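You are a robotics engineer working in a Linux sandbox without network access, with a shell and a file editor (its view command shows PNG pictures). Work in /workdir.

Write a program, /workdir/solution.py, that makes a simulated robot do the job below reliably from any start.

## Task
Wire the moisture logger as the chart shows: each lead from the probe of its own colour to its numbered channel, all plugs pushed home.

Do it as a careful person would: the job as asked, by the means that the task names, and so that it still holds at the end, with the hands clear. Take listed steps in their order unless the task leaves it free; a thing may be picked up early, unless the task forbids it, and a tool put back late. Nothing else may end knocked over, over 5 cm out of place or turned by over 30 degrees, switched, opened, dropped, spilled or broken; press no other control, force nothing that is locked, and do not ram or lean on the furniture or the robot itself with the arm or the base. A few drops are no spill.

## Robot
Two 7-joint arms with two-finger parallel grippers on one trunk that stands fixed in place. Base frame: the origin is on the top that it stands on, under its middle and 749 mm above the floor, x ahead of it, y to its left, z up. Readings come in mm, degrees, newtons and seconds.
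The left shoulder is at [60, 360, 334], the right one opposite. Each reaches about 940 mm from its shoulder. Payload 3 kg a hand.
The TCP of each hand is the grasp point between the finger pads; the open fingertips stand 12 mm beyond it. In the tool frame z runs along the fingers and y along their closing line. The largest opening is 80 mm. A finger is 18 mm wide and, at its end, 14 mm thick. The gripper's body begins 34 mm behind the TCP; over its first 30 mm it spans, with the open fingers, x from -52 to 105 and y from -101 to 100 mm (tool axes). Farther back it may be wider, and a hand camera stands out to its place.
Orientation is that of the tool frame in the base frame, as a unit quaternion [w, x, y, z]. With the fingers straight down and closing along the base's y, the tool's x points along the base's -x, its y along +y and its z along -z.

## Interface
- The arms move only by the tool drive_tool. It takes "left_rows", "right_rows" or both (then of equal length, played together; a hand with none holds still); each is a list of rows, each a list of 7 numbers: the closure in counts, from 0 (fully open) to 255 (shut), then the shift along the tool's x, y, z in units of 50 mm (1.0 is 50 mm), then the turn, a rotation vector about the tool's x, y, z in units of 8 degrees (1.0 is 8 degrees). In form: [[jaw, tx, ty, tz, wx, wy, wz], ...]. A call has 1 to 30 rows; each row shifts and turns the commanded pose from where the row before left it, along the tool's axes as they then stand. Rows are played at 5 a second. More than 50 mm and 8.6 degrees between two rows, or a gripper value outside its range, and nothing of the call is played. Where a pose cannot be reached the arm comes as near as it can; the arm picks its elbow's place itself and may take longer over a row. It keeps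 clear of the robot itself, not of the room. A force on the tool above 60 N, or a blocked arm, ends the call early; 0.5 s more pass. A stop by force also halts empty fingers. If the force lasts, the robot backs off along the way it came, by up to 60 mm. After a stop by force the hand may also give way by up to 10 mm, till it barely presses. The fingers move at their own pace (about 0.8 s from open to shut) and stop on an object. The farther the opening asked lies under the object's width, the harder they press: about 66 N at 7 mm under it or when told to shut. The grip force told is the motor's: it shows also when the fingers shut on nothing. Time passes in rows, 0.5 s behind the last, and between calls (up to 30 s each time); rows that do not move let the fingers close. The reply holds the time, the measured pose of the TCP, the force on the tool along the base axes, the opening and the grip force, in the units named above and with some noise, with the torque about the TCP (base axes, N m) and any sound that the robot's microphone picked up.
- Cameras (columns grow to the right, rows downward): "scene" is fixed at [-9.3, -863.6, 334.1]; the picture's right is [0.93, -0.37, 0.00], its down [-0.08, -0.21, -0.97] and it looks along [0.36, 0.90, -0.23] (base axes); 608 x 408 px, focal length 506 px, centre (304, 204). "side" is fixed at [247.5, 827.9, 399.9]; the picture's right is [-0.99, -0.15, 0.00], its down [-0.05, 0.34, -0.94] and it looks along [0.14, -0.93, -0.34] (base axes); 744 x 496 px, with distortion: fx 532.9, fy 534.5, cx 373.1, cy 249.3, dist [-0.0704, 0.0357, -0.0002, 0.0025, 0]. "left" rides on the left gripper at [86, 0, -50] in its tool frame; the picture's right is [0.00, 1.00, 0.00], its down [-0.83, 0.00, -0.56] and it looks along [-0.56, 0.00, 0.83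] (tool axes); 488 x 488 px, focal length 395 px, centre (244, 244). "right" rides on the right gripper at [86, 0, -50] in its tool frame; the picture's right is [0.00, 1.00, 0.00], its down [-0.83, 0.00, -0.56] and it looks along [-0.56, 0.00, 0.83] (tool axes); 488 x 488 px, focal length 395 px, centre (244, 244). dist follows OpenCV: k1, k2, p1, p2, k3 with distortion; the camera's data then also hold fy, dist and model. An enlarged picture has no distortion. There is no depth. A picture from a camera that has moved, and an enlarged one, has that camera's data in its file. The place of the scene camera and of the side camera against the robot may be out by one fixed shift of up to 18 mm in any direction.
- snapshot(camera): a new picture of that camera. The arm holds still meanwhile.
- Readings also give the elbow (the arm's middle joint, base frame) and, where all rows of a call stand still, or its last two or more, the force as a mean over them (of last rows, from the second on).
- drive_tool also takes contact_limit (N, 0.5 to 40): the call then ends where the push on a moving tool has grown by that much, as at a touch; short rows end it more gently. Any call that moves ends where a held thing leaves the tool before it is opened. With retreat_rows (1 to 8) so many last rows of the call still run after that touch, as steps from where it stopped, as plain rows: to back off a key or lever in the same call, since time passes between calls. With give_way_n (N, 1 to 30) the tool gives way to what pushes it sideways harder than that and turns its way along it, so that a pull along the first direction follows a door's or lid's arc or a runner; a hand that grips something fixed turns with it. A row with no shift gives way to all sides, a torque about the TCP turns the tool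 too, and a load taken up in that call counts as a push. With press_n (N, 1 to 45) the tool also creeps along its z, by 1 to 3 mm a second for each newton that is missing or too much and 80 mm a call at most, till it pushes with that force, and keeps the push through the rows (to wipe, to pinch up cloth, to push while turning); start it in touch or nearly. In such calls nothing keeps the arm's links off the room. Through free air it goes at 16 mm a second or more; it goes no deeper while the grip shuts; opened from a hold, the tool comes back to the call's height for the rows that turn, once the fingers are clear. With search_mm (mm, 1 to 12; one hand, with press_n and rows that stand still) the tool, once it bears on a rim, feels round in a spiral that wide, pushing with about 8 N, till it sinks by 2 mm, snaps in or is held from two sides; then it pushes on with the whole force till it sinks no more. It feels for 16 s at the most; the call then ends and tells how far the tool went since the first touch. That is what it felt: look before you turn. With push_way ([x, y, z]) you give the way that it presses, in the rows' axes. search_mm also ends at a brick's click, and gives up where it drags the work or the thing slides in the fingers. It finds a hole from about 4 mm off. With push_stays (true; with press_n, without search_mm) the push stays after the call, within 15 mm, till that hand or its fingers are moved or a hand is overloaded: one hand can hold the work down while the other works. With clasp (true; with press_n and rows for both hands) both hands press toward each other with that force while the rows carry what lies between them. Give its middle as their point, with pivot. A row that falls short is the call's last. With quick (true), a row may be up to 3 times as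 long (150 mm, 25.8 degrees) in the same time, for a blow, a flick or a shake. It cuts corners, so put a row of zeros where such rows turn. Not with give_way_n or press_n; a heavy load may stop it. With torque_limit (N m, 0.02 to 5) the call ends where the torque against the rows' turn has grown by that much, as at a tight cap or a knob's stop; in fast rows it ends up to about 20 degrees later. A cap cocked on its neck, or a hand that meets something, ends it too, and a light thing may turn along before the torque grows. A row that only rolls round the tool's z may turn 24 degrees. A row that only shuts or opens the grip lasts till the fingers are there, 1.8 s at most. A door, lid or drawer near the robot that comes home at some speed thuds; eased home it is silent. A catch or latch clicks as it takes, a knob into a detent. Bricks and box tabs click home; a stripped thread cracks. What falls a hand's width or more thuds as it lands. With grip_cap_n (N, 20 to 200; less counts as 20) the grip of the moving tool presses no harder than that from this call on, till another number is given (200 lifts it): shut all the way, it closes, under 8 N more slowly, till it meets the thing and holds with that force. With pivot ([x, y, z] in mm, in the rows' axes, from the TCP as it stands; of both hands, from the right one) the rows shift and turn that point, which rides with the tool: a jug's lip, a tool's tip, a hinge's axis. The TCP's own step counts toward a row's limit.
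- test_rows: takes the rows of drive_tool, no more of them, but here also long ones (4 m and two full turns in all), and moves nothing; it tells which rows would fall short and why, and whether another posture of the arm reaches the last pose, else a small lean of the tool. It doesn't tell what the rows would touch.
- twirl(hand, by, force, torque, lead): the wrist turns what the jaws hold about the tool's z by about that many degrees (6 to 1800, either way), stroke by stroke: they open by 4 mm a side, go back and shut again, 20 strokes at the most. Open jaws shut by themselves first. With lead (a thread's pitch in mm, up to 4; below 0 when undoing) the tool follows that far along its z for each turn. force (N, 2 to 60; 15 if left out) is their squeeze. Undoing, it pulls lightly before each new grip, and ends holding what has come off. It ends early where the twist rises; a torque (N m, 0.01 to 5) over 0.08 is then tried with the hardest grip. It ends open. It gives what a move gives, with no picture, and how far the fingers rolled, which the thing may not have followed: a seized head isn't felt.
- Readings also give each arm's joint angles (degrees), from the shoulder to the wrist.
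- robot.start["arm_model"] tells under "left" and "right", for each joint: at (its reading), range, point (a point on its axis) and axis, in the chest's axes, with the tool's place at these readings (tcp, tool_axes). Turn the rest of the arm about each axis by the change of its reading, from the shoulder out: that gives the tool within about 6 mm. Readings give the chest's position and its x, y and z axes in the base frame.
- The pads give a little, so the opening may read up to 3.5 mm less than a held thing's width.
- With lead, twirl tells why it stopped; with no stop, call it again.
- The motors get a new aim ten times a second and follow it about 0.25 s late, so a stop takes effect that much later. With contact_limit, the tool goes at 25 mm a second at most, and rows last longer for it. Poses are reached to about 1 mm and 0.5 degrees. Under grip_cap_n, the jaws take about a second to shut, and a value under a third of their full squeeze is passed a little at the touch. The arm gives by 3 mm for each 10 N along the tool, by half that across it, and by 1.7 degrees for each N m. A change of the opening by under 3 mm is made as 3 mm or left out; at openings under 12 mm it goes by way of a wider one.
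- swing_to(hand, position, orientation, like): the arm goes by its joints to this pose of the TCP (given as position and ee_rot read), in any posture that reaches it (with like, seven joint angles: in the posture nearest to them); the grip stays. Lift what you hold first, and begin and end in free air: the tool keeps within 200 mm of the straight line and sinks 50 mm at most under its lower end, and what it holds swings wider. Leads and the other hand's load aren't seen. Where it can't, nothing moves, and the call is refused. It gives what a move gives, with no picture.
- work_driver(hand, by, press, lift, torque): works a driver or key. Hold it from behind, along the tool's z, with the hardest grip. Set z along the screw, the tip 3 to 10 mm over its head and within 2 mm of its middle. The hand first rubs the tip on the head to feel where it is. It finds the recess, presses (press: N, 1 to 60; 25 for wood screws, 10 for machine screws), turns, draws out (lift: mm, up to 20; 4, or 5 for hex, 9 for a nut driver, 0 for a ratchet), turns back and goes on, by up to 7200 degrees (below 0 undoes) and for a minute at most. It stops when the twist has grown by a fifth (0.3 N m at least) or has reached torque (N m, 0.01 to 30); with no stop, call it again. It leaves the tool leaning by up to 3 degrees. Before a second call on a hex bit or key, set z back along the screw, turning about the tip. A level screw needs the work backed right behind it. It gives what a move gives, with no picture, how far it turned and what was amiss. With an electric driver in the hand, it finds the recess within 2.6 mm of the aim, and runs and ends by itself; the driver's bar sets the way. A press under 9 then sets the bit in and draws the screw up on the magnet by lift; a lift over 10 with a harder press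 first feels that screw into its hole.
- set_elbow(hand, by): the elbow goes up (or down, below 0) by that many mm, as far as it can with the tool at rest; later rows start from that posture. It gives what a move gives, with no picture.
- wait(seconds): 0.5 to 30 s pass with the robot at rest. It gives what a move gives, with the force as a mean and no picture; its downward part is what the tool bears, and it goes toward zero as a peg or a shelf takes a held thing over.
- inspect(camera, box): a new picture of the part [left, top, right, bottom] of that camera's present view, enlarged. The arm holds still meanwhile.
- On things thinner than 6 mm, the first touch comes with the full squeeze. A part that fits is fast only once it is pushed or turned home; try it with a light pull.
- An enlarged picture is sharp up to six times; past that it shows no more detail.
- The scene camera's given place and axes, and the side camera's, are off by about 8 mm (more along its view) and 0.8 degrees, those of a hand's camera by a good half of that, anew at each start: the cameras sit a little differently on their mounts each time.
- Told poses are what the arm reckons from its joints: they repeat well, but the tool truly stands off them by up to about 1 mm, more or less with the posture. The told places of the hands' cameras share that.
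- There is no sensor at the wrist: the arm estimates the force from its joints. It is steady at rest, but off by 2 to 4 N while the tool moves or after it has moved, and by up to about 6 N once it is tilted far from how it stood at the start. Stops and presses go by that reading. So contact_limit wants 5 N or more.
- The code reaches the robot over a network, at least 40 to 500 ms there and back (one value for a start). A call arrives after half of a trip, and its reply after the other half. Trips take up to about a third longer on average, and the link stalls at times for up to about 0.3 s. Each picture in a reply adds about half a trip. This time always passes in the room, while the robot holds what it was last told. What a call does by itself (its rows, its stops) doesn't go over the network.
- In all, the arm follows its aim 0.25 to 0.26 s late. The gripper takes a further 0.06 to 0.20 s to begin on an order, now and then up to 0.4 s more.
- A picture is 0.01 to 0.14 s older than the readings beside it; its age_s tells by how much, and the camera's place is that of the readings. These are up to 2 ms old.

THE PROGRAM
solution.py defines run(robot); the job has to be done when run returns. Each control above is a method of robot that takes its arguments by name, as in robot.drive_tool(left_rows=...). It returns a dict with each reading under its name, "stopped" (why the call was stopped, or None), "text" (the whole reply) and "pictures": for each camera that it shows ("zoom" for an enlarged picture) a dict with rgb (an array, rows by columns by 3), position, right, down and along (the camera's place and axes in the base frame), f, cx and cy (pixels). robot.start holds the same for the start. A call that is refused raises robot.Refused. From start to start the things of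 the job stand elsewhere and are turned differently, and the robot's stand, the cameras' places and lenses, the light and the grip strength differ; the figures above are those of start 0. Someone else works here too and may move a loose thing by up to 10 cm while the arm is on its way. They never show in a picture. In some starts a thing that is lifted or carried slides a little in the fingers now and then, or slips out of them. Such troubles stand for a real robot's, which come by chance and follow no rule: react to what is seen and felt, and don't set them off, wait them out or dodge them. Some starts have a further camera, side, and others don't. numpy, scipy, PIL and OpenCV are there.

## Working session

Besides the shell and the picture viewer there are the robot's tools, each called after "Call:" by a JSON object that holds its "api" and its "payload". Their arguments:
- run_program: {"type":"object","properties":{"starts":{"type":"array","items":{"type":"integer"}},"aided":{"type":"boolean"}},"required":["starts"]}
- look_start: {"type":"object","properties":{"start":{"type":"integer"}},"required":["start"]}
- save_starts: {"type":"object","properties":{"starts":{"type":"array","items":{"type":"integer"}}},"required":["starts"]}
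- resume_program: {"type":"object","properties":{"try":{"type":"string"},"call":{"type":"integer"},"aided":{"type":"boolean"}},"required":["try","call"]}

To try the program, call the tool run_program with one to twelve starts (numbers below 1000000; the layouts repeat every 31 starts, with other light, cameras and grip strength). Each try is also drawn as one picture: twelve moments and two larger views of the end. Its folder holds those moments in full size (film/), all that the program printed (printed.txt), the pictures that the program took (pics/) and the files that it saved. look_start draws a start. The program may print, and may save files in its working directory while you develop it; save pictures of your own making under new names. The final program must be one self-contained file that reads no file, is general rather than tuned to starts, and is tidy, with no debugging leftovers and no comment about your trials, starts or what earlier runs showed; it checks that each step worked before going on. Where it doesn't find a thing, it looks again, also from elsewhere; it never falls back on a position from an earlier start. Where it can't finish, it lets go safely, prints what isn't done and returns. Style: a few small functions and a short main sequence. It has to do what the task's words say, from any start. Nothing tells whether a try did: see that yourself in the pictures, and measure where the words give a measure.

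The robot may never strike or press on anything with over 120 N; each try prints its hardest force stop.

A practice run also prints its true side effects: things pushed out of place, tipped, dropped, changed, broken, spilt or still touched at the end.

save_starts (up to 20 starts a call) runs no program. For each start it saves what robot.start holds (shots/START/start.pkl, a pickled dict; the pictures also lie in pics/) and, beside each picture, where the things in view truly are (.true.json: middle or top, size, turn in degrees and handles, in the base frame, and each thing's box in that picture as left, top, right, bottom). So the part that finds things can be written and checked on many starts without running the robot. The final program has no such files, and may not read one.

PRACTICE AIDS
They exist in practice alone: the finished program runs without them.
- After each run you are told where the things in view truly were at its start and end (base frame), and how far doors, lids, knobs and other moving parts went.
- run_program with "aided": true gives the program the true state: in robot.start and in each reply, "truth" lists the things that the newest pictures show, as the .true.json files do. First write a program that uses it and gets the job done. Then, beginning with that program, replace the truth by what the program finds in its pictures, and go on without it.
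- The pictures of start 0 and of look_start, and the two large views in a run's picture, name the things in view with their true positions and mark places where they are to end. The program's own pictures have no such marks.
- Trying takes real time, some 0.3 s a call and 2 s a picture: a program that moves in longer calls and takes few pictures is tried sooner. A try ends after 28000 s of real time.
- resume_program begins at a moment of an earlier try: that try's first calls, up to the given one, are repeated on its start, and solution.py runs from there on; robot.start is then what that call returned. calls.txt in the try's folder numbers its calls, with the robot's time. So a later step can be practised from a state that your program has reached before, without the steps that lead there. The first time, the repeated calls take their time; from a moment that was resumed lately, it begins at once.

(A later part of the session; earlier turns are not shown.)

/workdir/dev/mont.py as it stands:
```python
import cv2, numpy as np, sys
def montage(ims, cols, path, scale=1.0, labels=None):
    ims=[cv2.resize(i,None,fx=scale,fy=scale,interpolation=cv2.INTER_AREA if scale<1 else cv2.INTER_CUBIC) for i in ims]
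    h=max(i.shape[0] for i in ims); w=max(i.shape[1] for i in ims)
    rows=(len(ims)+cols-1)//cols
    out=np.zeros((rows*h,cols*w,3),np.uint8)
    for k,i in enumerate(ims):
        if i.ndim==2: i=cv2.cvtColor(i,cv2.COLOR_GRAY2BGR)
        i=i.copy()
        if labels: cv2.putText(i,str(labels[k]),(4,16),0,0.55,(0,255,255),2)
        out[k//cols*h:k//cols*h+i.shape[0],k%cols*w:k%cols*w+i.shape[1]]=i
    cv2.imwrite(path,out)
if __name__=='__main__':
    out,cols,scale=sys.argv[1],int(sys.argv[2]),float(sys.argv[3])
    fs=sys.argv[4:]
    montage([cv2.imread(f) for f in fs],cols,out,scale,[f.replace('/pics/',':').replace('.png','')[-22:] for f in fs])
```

View /workdir/v/a.png

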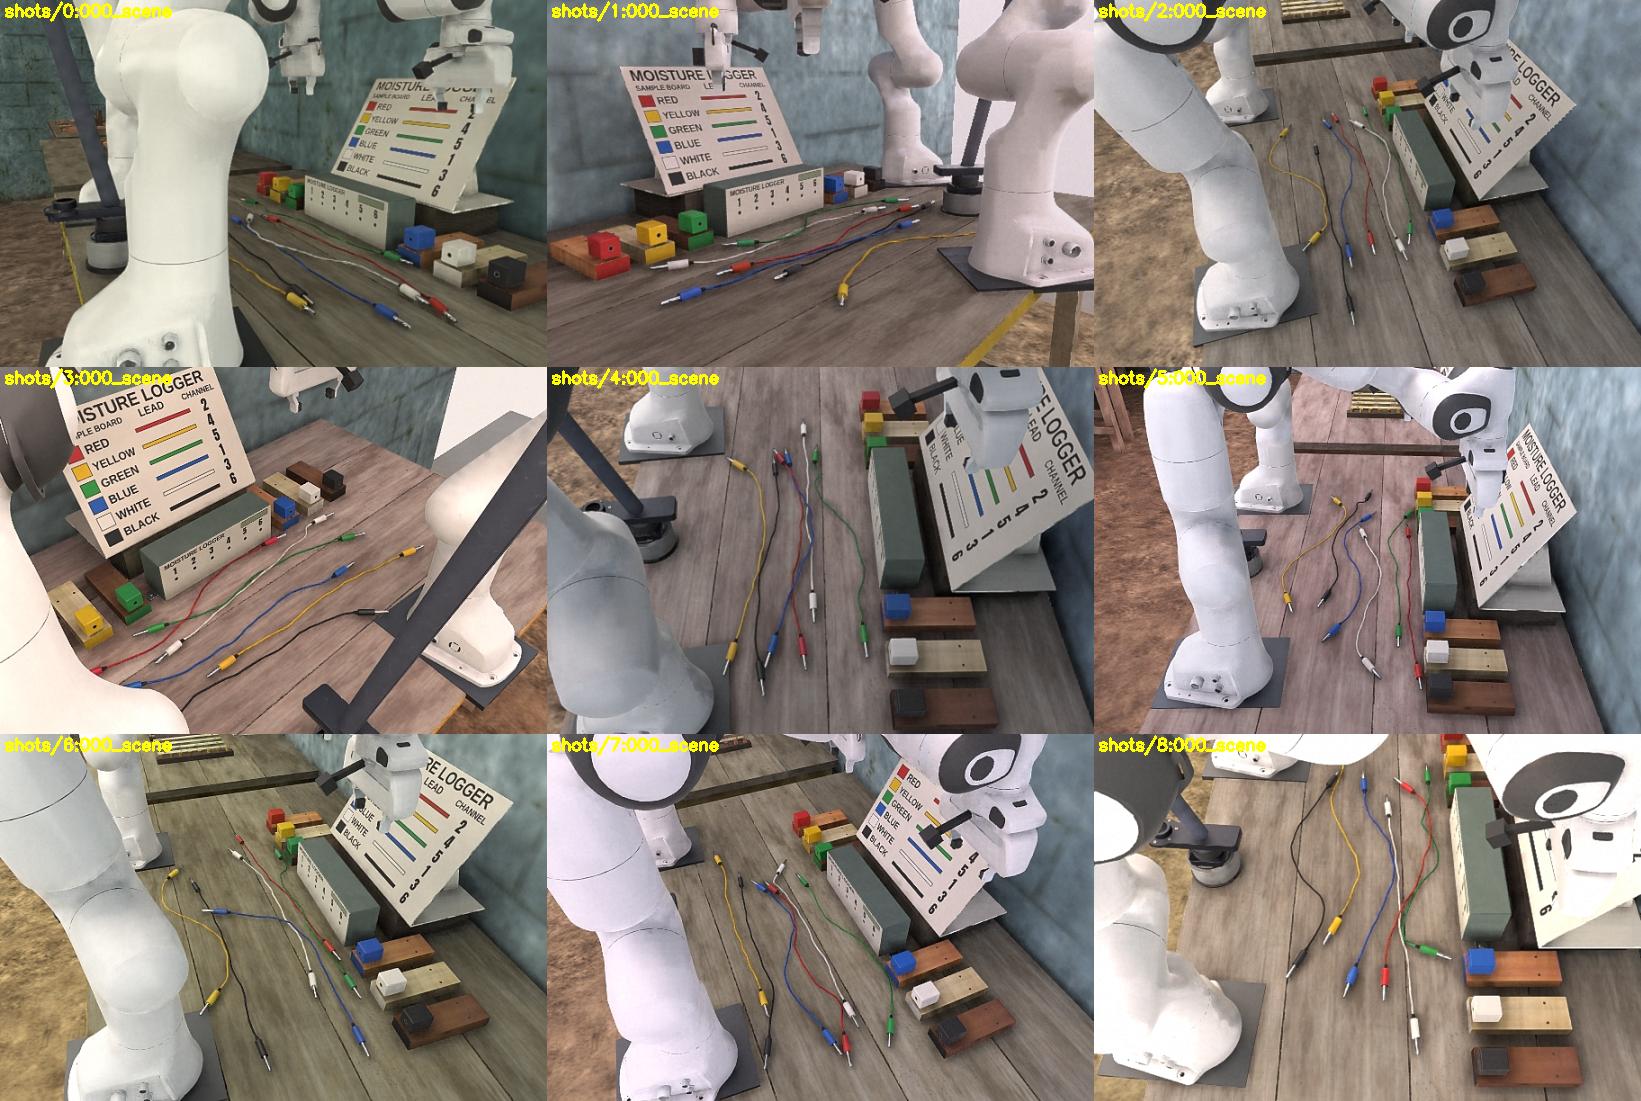

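View /workdir/v/b.png

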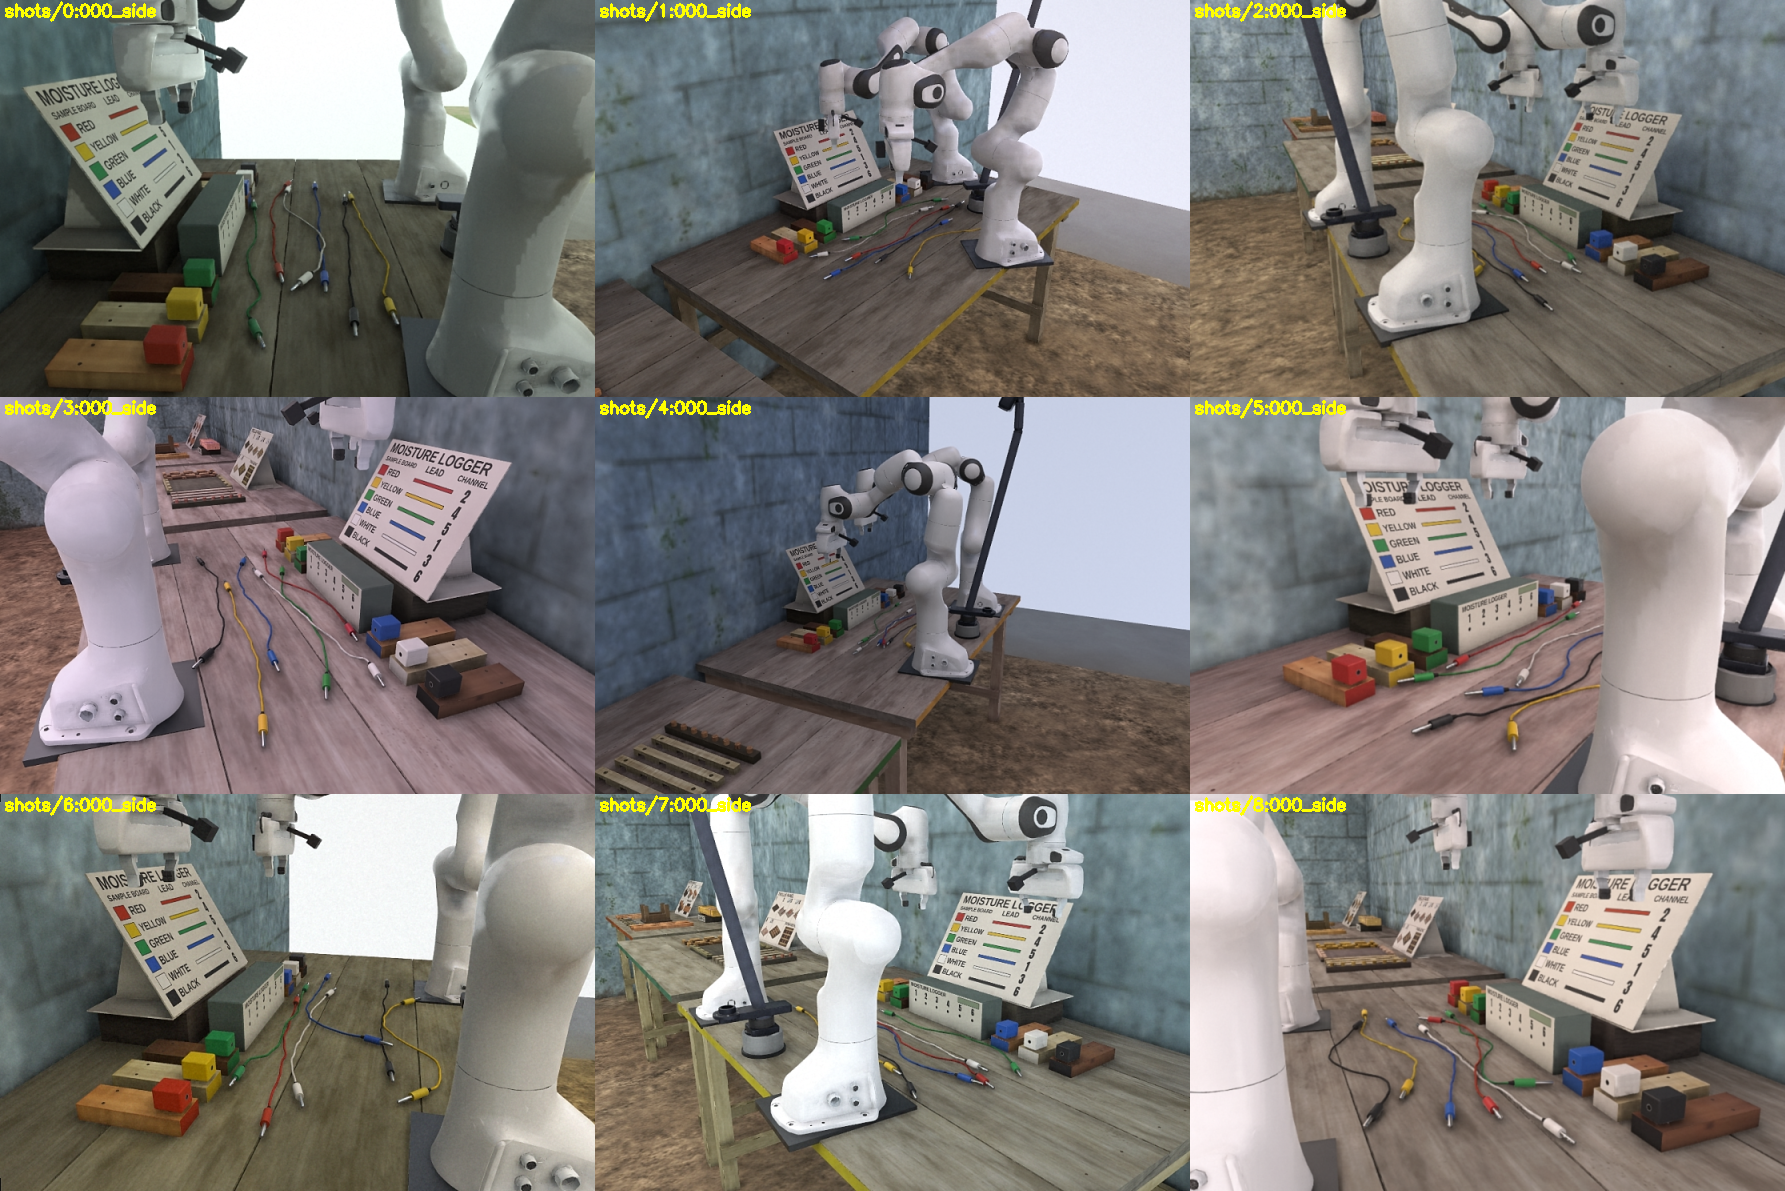

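Call:
{"api": "save_starts", "payload": {"starts": [20,21,22,23,24,25,26,27,28,29,30,31,32,62,93,1000,5001,77777]}}

```text
shots/20: start.pkl, pics/000_scene.true.json, pics/000_right.true.json, pics/000_left.true.json, pics/000_side.true.json
shots/21: start.pkl, pics/000_scene.true.json, pics/000_right.true.json, pics/000_left.true.json, pics/000_side.true.json
shots/22: start.pkl, pics/000_scene.true.json, pics/000_right.true.json, pics/000_left.true.json, pics/000_side.true.json
shots/23: start.pkl, pics/000_scene.true.json, pics/000_right.true.json, pics/000_left.true.json, pics/000_side.true.json
shots/24: start.pkl, pics/000_scene.true.json, pics/000_right.true.json, pics/000_left.true.json, pics/000_side.true.json
shots/25: start.pkl, pics/000_scene.true.json, pics/000_right.true.json, pics/000_left.true.json, pics/000_side.true.json
shots/26: start.pkl, pics/000_scene.true.json, pics/000_right.true.json, pics/000_left.true.json, pics/000_side.true.json
shots/27: start.pkl, pics/000_scene.true.json, pics/000_right.true.json, pics/000_left.true.json, pics/000_side.true.json
shots/28: start.pkl, pics/000_scene.true.json, pics/000_right.true.json, pics/000_left.true.json, pics/000_side.true.json
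shots/29: start.pkl, pics/000_scene.true.json, pics/000_right.true.json, pics/000_left.true.json, pics/000_side.true.json
shots/30: start.pkl, pics/000_scene.true.json, pics/000_right.true.json, pics/000_left.true.json, pics/000_side.true.json
shots/31: start.pkl, pics/000_scene.true.json, pics/000_right.true.json, pics/000_left.true.json, pics/000_side.true.json
shots/32: start.pkl, pics/000_scene.true.json, pics/000_right.true.json, pics/000_left.true.json, pics/000_side.true.json
shots/62: start.pkl, pics/000_scene.true.json, pics/000_right.true.json, pics/000_left.true.json, pics/000_side.true.json
shots/93: start.pkl, pics/000_scene.true.json, pics/000_right.true.json, pics/000_left.true.json, pics/000_side.true.json
shots/1000: start.pkl, pics/000_scene.true.json, pics/000_right.true.json, pics/000_left.true.json, pics/000_side.true.json
shots/5001: start.pkl, pics/000_scene.true.json, pics/000_right.true.json, pics/000_left.true.json, pics/000_side.true.json
shots/77777: start.pkl, pics/000_scene.true.json, pics/000_right.true.json, pics/000_left.true.json, pics/000_side.true.json
```

```bash
cd /workdir; python3 dev/mont.py v/a.png 4 0.75 shots/{9,10,11,12,13,14,15,16,17,18,19,20}/pics/000_scene.png
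python3 dev/mont.py v/b.png 4 0.75 shots/{21,22,23,24,25,26,27,28,29,30,31,62,93,1000,5001,77777}/pics/000_scene.png
python3 -c "
import pickle,json,glob
for s in list(range(33))+[62,93]:
    th={}
    for f in glob.glob(f'shots/{s}/pics/*.true.json'):
        for t in json.load(open(f))['things']:
            th[(t['name'],tuple(t.get('centre',t.get('top',[]))))]=t
    print(s,' '.join(f\"{k[0][:3]}{[int(x) for x in k[1]]}\".replace(' ','') for k,t in th.items() if 'lead' not in k[0]))
"

```

```text
0 red[367,151,-2] red[438,-373,-2] yel[170,243,-2] yel[249,-283,-2] gre[367,328,-2] gre[497,-183,-2] blu[282,169,-2] blu[357,-361,-2] whi[322,176,-2] whi[429,-319,-2]
1 red[534,326,3] red[136,-14,3] yel[369,448,3] gre[531,196,3] gre[147,-92,3] blu[606,424,3] blu[171,112,3] whi[644,297,3] whi[222,-13,3] bla[445,351,3]
2 red[341,214,3] red[322,-308,3] yel[171,183,3] yel[179,-264,3] gre[449,221,3] gre[425,-305,3] blu[307,185,3] blu[260,-329,3] whi[404,157,3] whi[389,-346,3]
3 red[411,250,6] red[482,-264,6] yel[266,45,6] yel[242,-488,6] gre[429,105,6] gre[369,-417,6] blu[338,208,6] blu[301,-317,6] whi[359,104,6] whi[466,-413,6]
4 red[293,229,1] red[294,-297,0] yel[186,218,0] yel[160,-289,0] gre[384,225,0] gre[411,-287,0] blu[313,225,0] blu[236,-285,0] whi[365,330,0] whi[324,-204,0]
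5 red[461,156,5] red[445,-379,5] yel[242,332,5] yel[141,-147,5] gre[474,255,5] gre[409,-262,5] blu[346,236,5] blu[253,-252,5] whi[325,155,5] whi[343,-357,5]
6 red[365,345,2] red[456,-183,2] yel[154,219,2] yel[166,-248,2] gre[456,230,2] gre[457,-292,2] blu[231,22,2] blu[418,-414,2] whi[335,261,2] whi[380,-265,2]
7 red[318,76,0] red[341,-438,0] yel[195,256,0] yel[209,-278,0] gre[409,77,0] gre[440,-433,0] blu[287,92,0] blu[318,-413,0] whi[369,150,0] whi[379,-368,0]
8 red[392,259,4] red[380,-243,4] yel[241,372,4] yel[269,-139,4] gre[444,301,4] gre[469,-173,4] blu[294,264,4] blu[316,-245,4] whi[356,193,4] whi[441,-337,4]
9 red[382,295,2] red[411,-217,2] yel[202,272,2] yel[184,-254,2] gre[404,176,2] gre[375,-345,2] blu[305,103,2] blu[314,-415,2] whi[346,145,2] whi[273,-356,2]
10 red[573,418,3] red[221,33,3] yel[485,525,3] yel[175,150,3] gre[530,154,3] gre[142,-200,3] blu[467,360,3] blu[141,-51,3] whi[571,277,3] whi[176,-48,3]
11 red[406,251,3] red[395,-285,3] yel[305,210,3] yel[157,-258,3] gre[438,132,3] gre[381,-399,3] blu[326,115,3] blu[268,-395,3] whi[350,214,3] whi[329,-322,3]
12 red[305,265,6] red[332,-262,6] yel[181,247,6] yel[158,-232,6] gre[408,251,6] gre[436,-228,6] blu[232,272,6] blu[308,-228,6] whi[367,263,6] whi[397,-232,6]
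13 red[325,209,3] red[355,-319,3] yel[168,244,3] yel[150,-287,3] gre[413,268,3] gre[346,-230,3] blu[246,114,3] blu[190,-407,3] whi[378,163,3] whi[440,-361,3]
14 red[372,326,-3] red[335,-202,-3] yel[225,315,-3] yel[230,-181,-3] gre[464,176,-3] gre[405,-318,-3] blu[337,323,-3] blu[304,-180,-3] whi[399,185,-3] whi[347,-348,-3]
15 red[482,72,7] red[348,-445,7] yel[208,120,7] yel[216,-416,7] gre[480,194,7] gre[506,-322,7] blu[352,194,7] blu[338,-318,7] whi[386,96,7] whi[451,-436,7]
16 red[322,294,-3] red[297,-224,-3] yel[192,182,-3] yel[251,-351,-3] gre[431,257,-3] gre[427,-270,-3] blu[300,251,-3] blu[274,-264,-3] whi[355,263,-3] whi[351,-273,-3]
17 red[341,151,2] red[377,-321,2] yel[198,271,2] yel[183,-248,2] gre[445,138,2] gre[479,-363,2] blu[294,203,2] blu[335,-331,2] whi[437,312,2] whi[373,-195,2]
18 red[386,147,2] red[378,-384,2] yel[170,260,2] yel[153,-234,2] gre[513,340,2] gre[482,-153,2] blu[308,359,2] blu[320,-164,2] whi[407,243,2] whi[352,-288,2]
19 red[349,81,7] red[311,-418,7] yel[192,161,7] yel[177,-266,7] gre[429,136,7] gre[400,-315,7] blu[293,-4,7] blu[183,-508,7] whi[397,12,7] whi[315,-499,7]
20 red[433,129,-1] red[423,-394,-1] yel[70,62,-1] yel[207,-447,-1] gre[366,235,-1] gre[449,-282,-1] blu[427,21,-1] blu[361,-510,-1] whi[367,149,-1] whi[322,-366,-1]
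21 red[372,215,-2] red[327,-309,-2] yel[261,356,-2] yel[231,-179,-2] gre[496,185,-2] gre[436,-338,-2] blu[322,220,-2] blu[278,-314,-2] whi[502,307,-2] whi[376,-184,-2]
22 red[288,291,6] red[318,-241,6] yel[109,174,6] yel[250,-343,6] gre[400,182,6] gre[438,-324,6] blu[230,324,6] blu[276,-196,6] whi[320,368,6] whi[355,-166,6]
23 red[327,381,2] red[348,-114,2] yel[126,121,2] yel[250,-381,2] gre[425,332,2] gre[397,-198,2] blu[257,258,2] blu[295,-276,2] whi[449,171,2] whi[364,-356,2]
24 red[310,219,5] red[401,-309,5] yel[182,195,5] yel[322,-311,5] gre[432,218,5] gre[455,-293,5] blu[257,355,5] blu[353,-164,5] whi[414,464,5] whi[425,-59,5]
25 red[322,125,2] red[369,-405,2] yel[182,257,2] yel[128,-231,2] gre[436,294,2] gre[417,-192,2] blu[220,192,2] blu[270,-279,2] whi[362,267,2] whi[332,-267,2]
26 red[335,232,1] red[323,-254,1] yel[243,298,1] yel[178,-180,1] gre[441,146,1] gre[414,-293,1] blu[277,234,1] blu[267,-294,1] whi[353,234,1] whi[381,-294,1]
27 red[265,156,1] red[292,-345,1] yel[107,65,1] yel[232,-435,1] gre[385,146,1] gre[393,-329,1] blu[268,204,1] blu[267,-295,1] whi[320,153,1] whi[320,-368,1]
28 red[343,179,-1] red[334,-344,-1] yel[236,308,-1] yel[189,-214,-1] gre[458,172,-1] gre[433,-359,-1] blu[311,181,-1] blu[292,-355,-1] whi[377,126,-1] whi[427,-397,-1]
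29 red[282,229,4] red[324,-204,4] yel[170,262,4] yel[233,-258,4] gre[375,99,4] gre[455,-424,4] blu[240,70,4] blu[318,-460,4] whi[386,270,4] whi[443,-263,4]
30 red[354,172,2] red[370,-336,2] yel[134,22,2] yel[285,-441,2] gre[450,120,2] gre[449,-385,2] blu[317,161,2] blu[327,-359,3] whi[421,205,2] whi[403,-319,2]
31 red[368,153,-2] red[437,-372,-2] yel[171,241,-2] yel[247,-283,-2] gre[367,328,-2] gre[498,-181,-2] blu[282,169,-2] blu[357,-361,-2] whi[323,175,-2] whi[429,-319,-2]
32 red[534,326,3] red[134,-19,3] yel[370,449,3] yel[-12,148,3] gre[536,229,3] gre[145,-93,3] blu[606,424,3] blu[167,118,3] whi[643,305,3] whi[223,-18,3]
62 red[368,154,-2] red[434,-368,-2] yel[172,238,-2] yel[245,-282,-2] gre[368,326,-2] gre[499,-182,-2] blu[281,169,-2] blu[357,-361,-2] whi[324,172,-2] whi[424,-307,-2]
93 red[365,152,-2] red[435,-369,-2] yel[172,235,-2] yel[242,-278,-2] gre[368,326,-2] gre[499,-182,-2] blu[281,169,-2] blu[357,-361,-2] whi[324,169,-2] whi[427,-311,-2]
```

View /workdir/v/a.png

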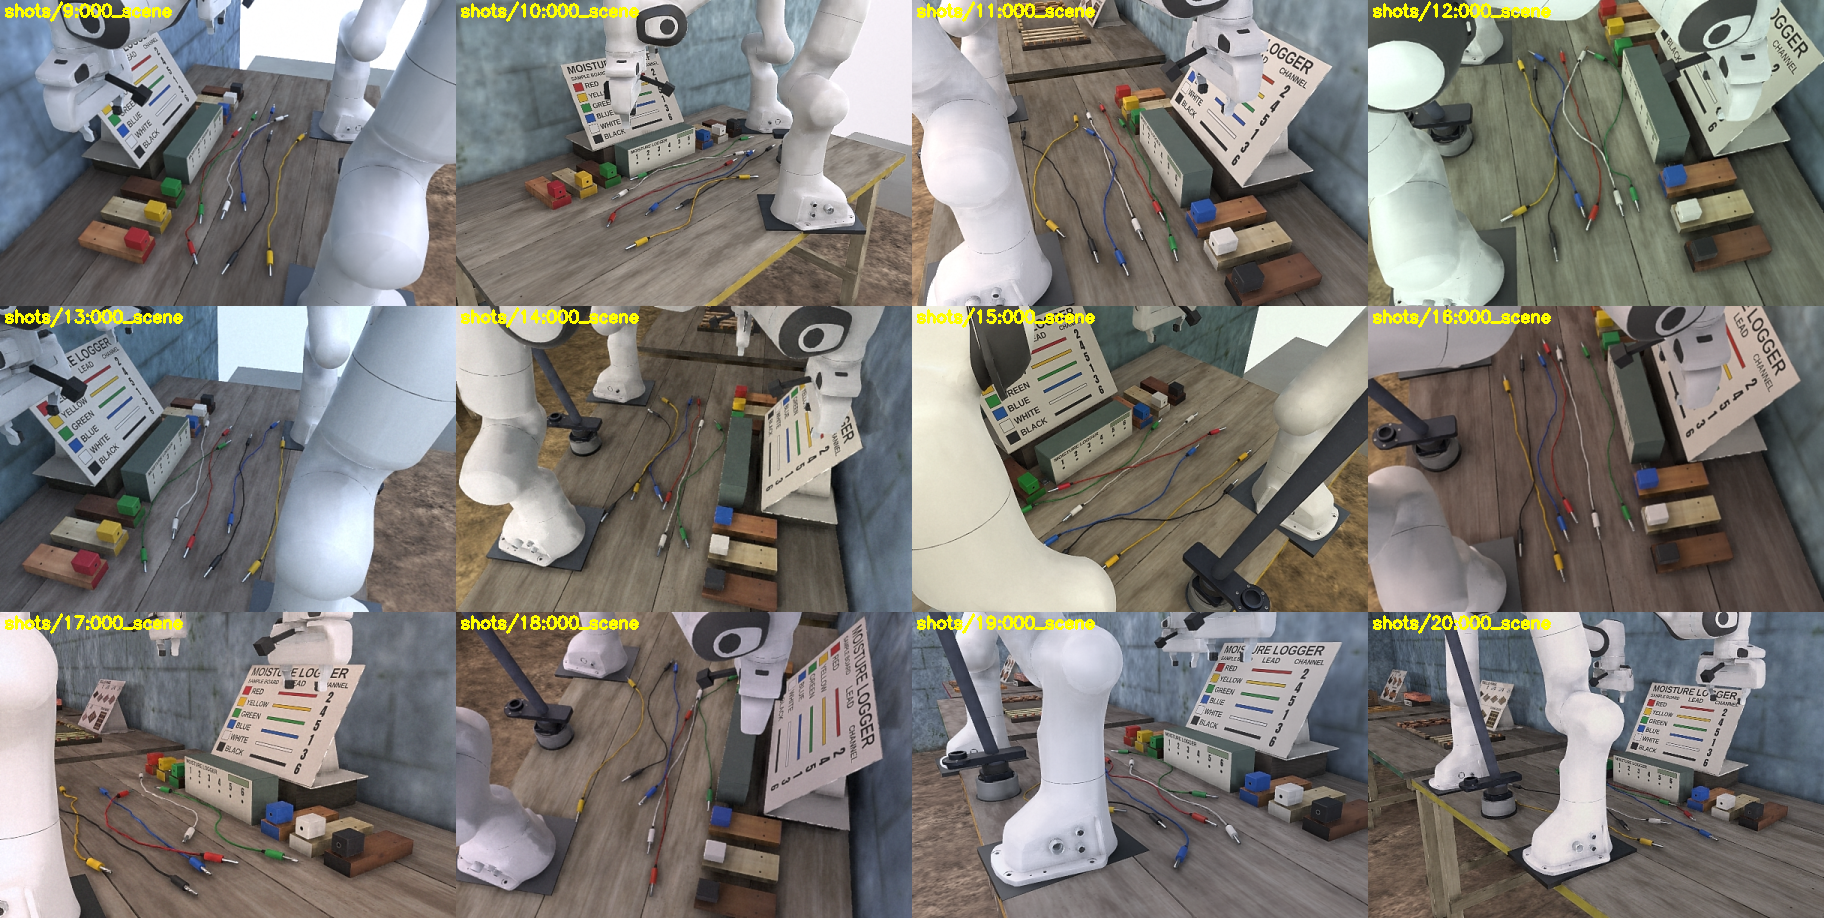

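View /workdir/v/b.png

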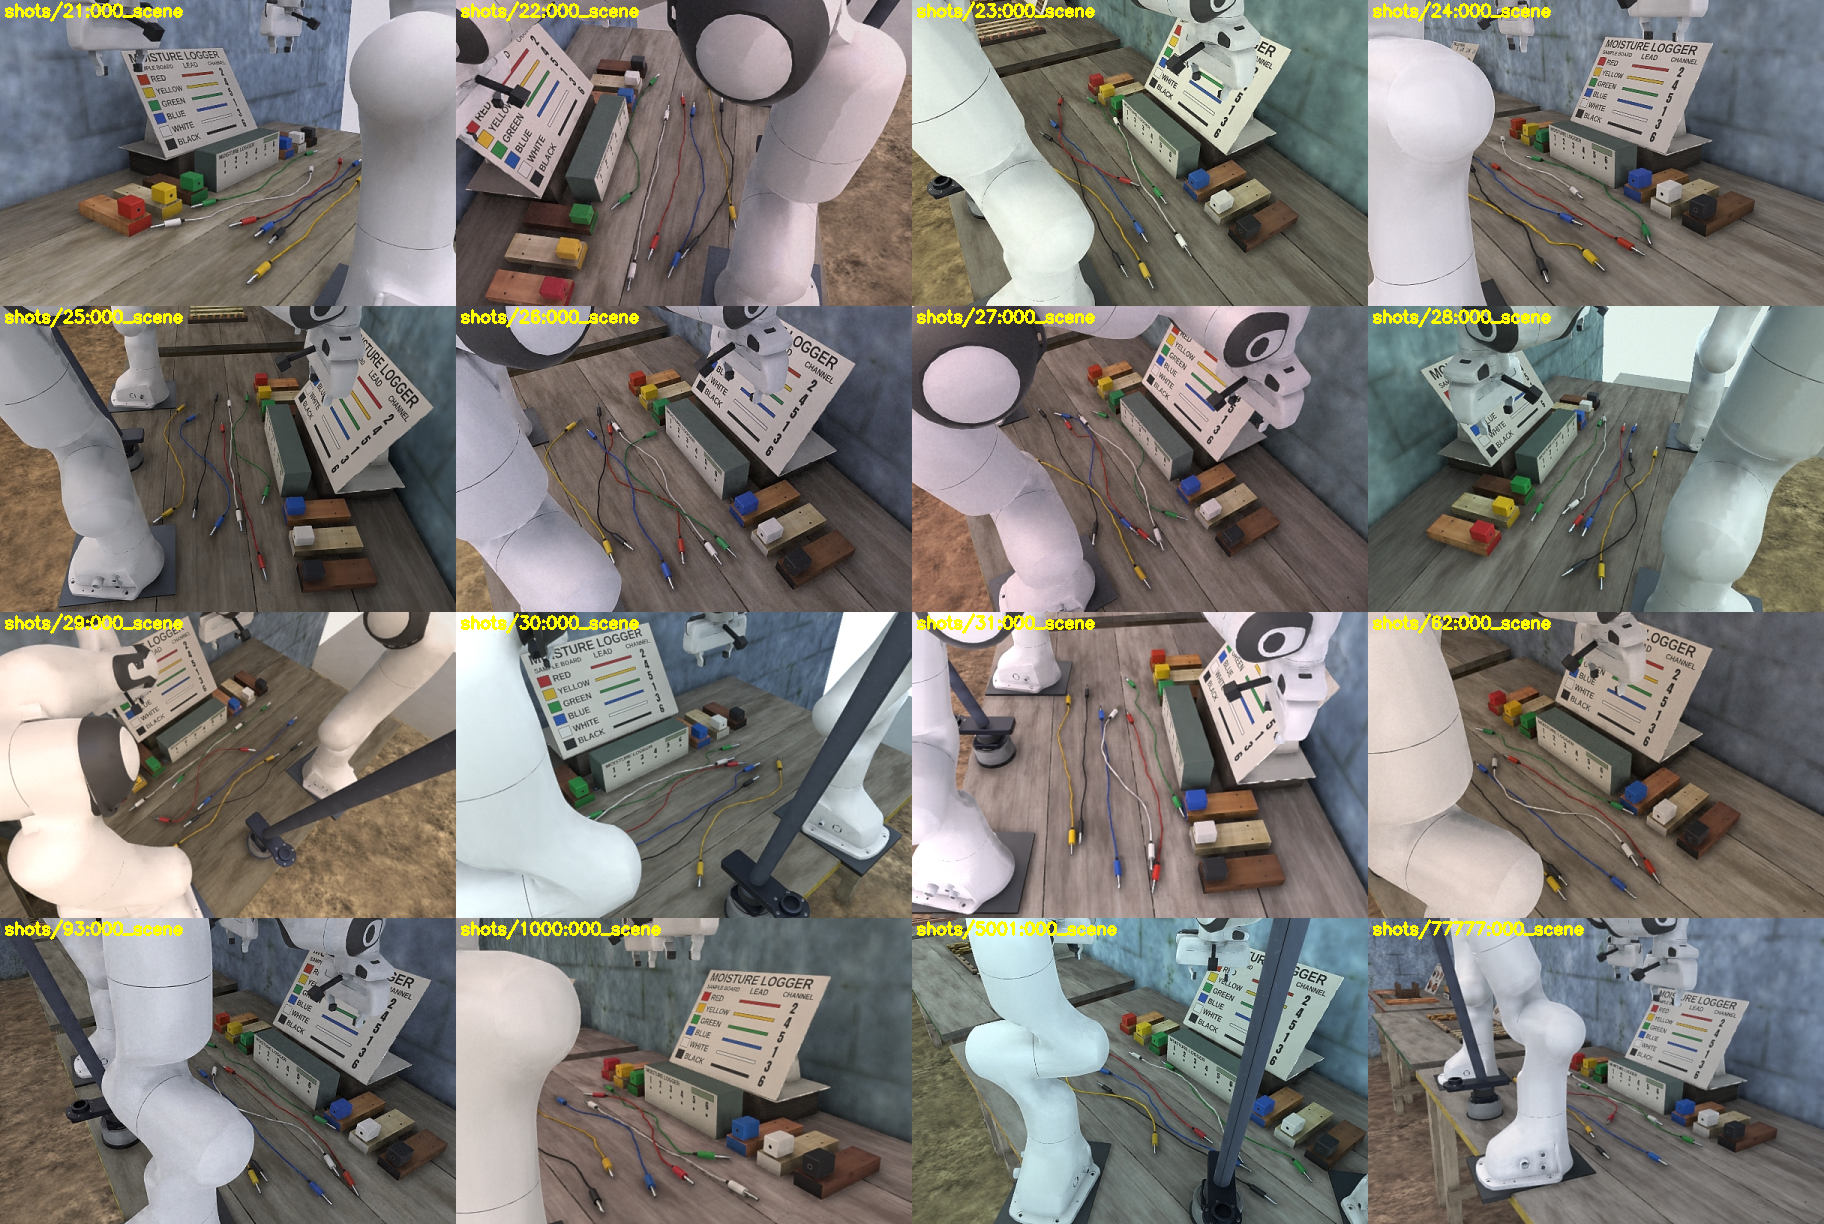

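```bash
cd /workdir; python3 dev/mont.py v/a.png 2 1.3 shots/{1,10,32}/pics/000_scene.png shots/{1,10,32}/pics/000_side.png; python3 dev/mont.py v/b.png 4 1 shots/{1,10,32,2}/pics/000_{left,right}.png
```

```text
(no output)
```

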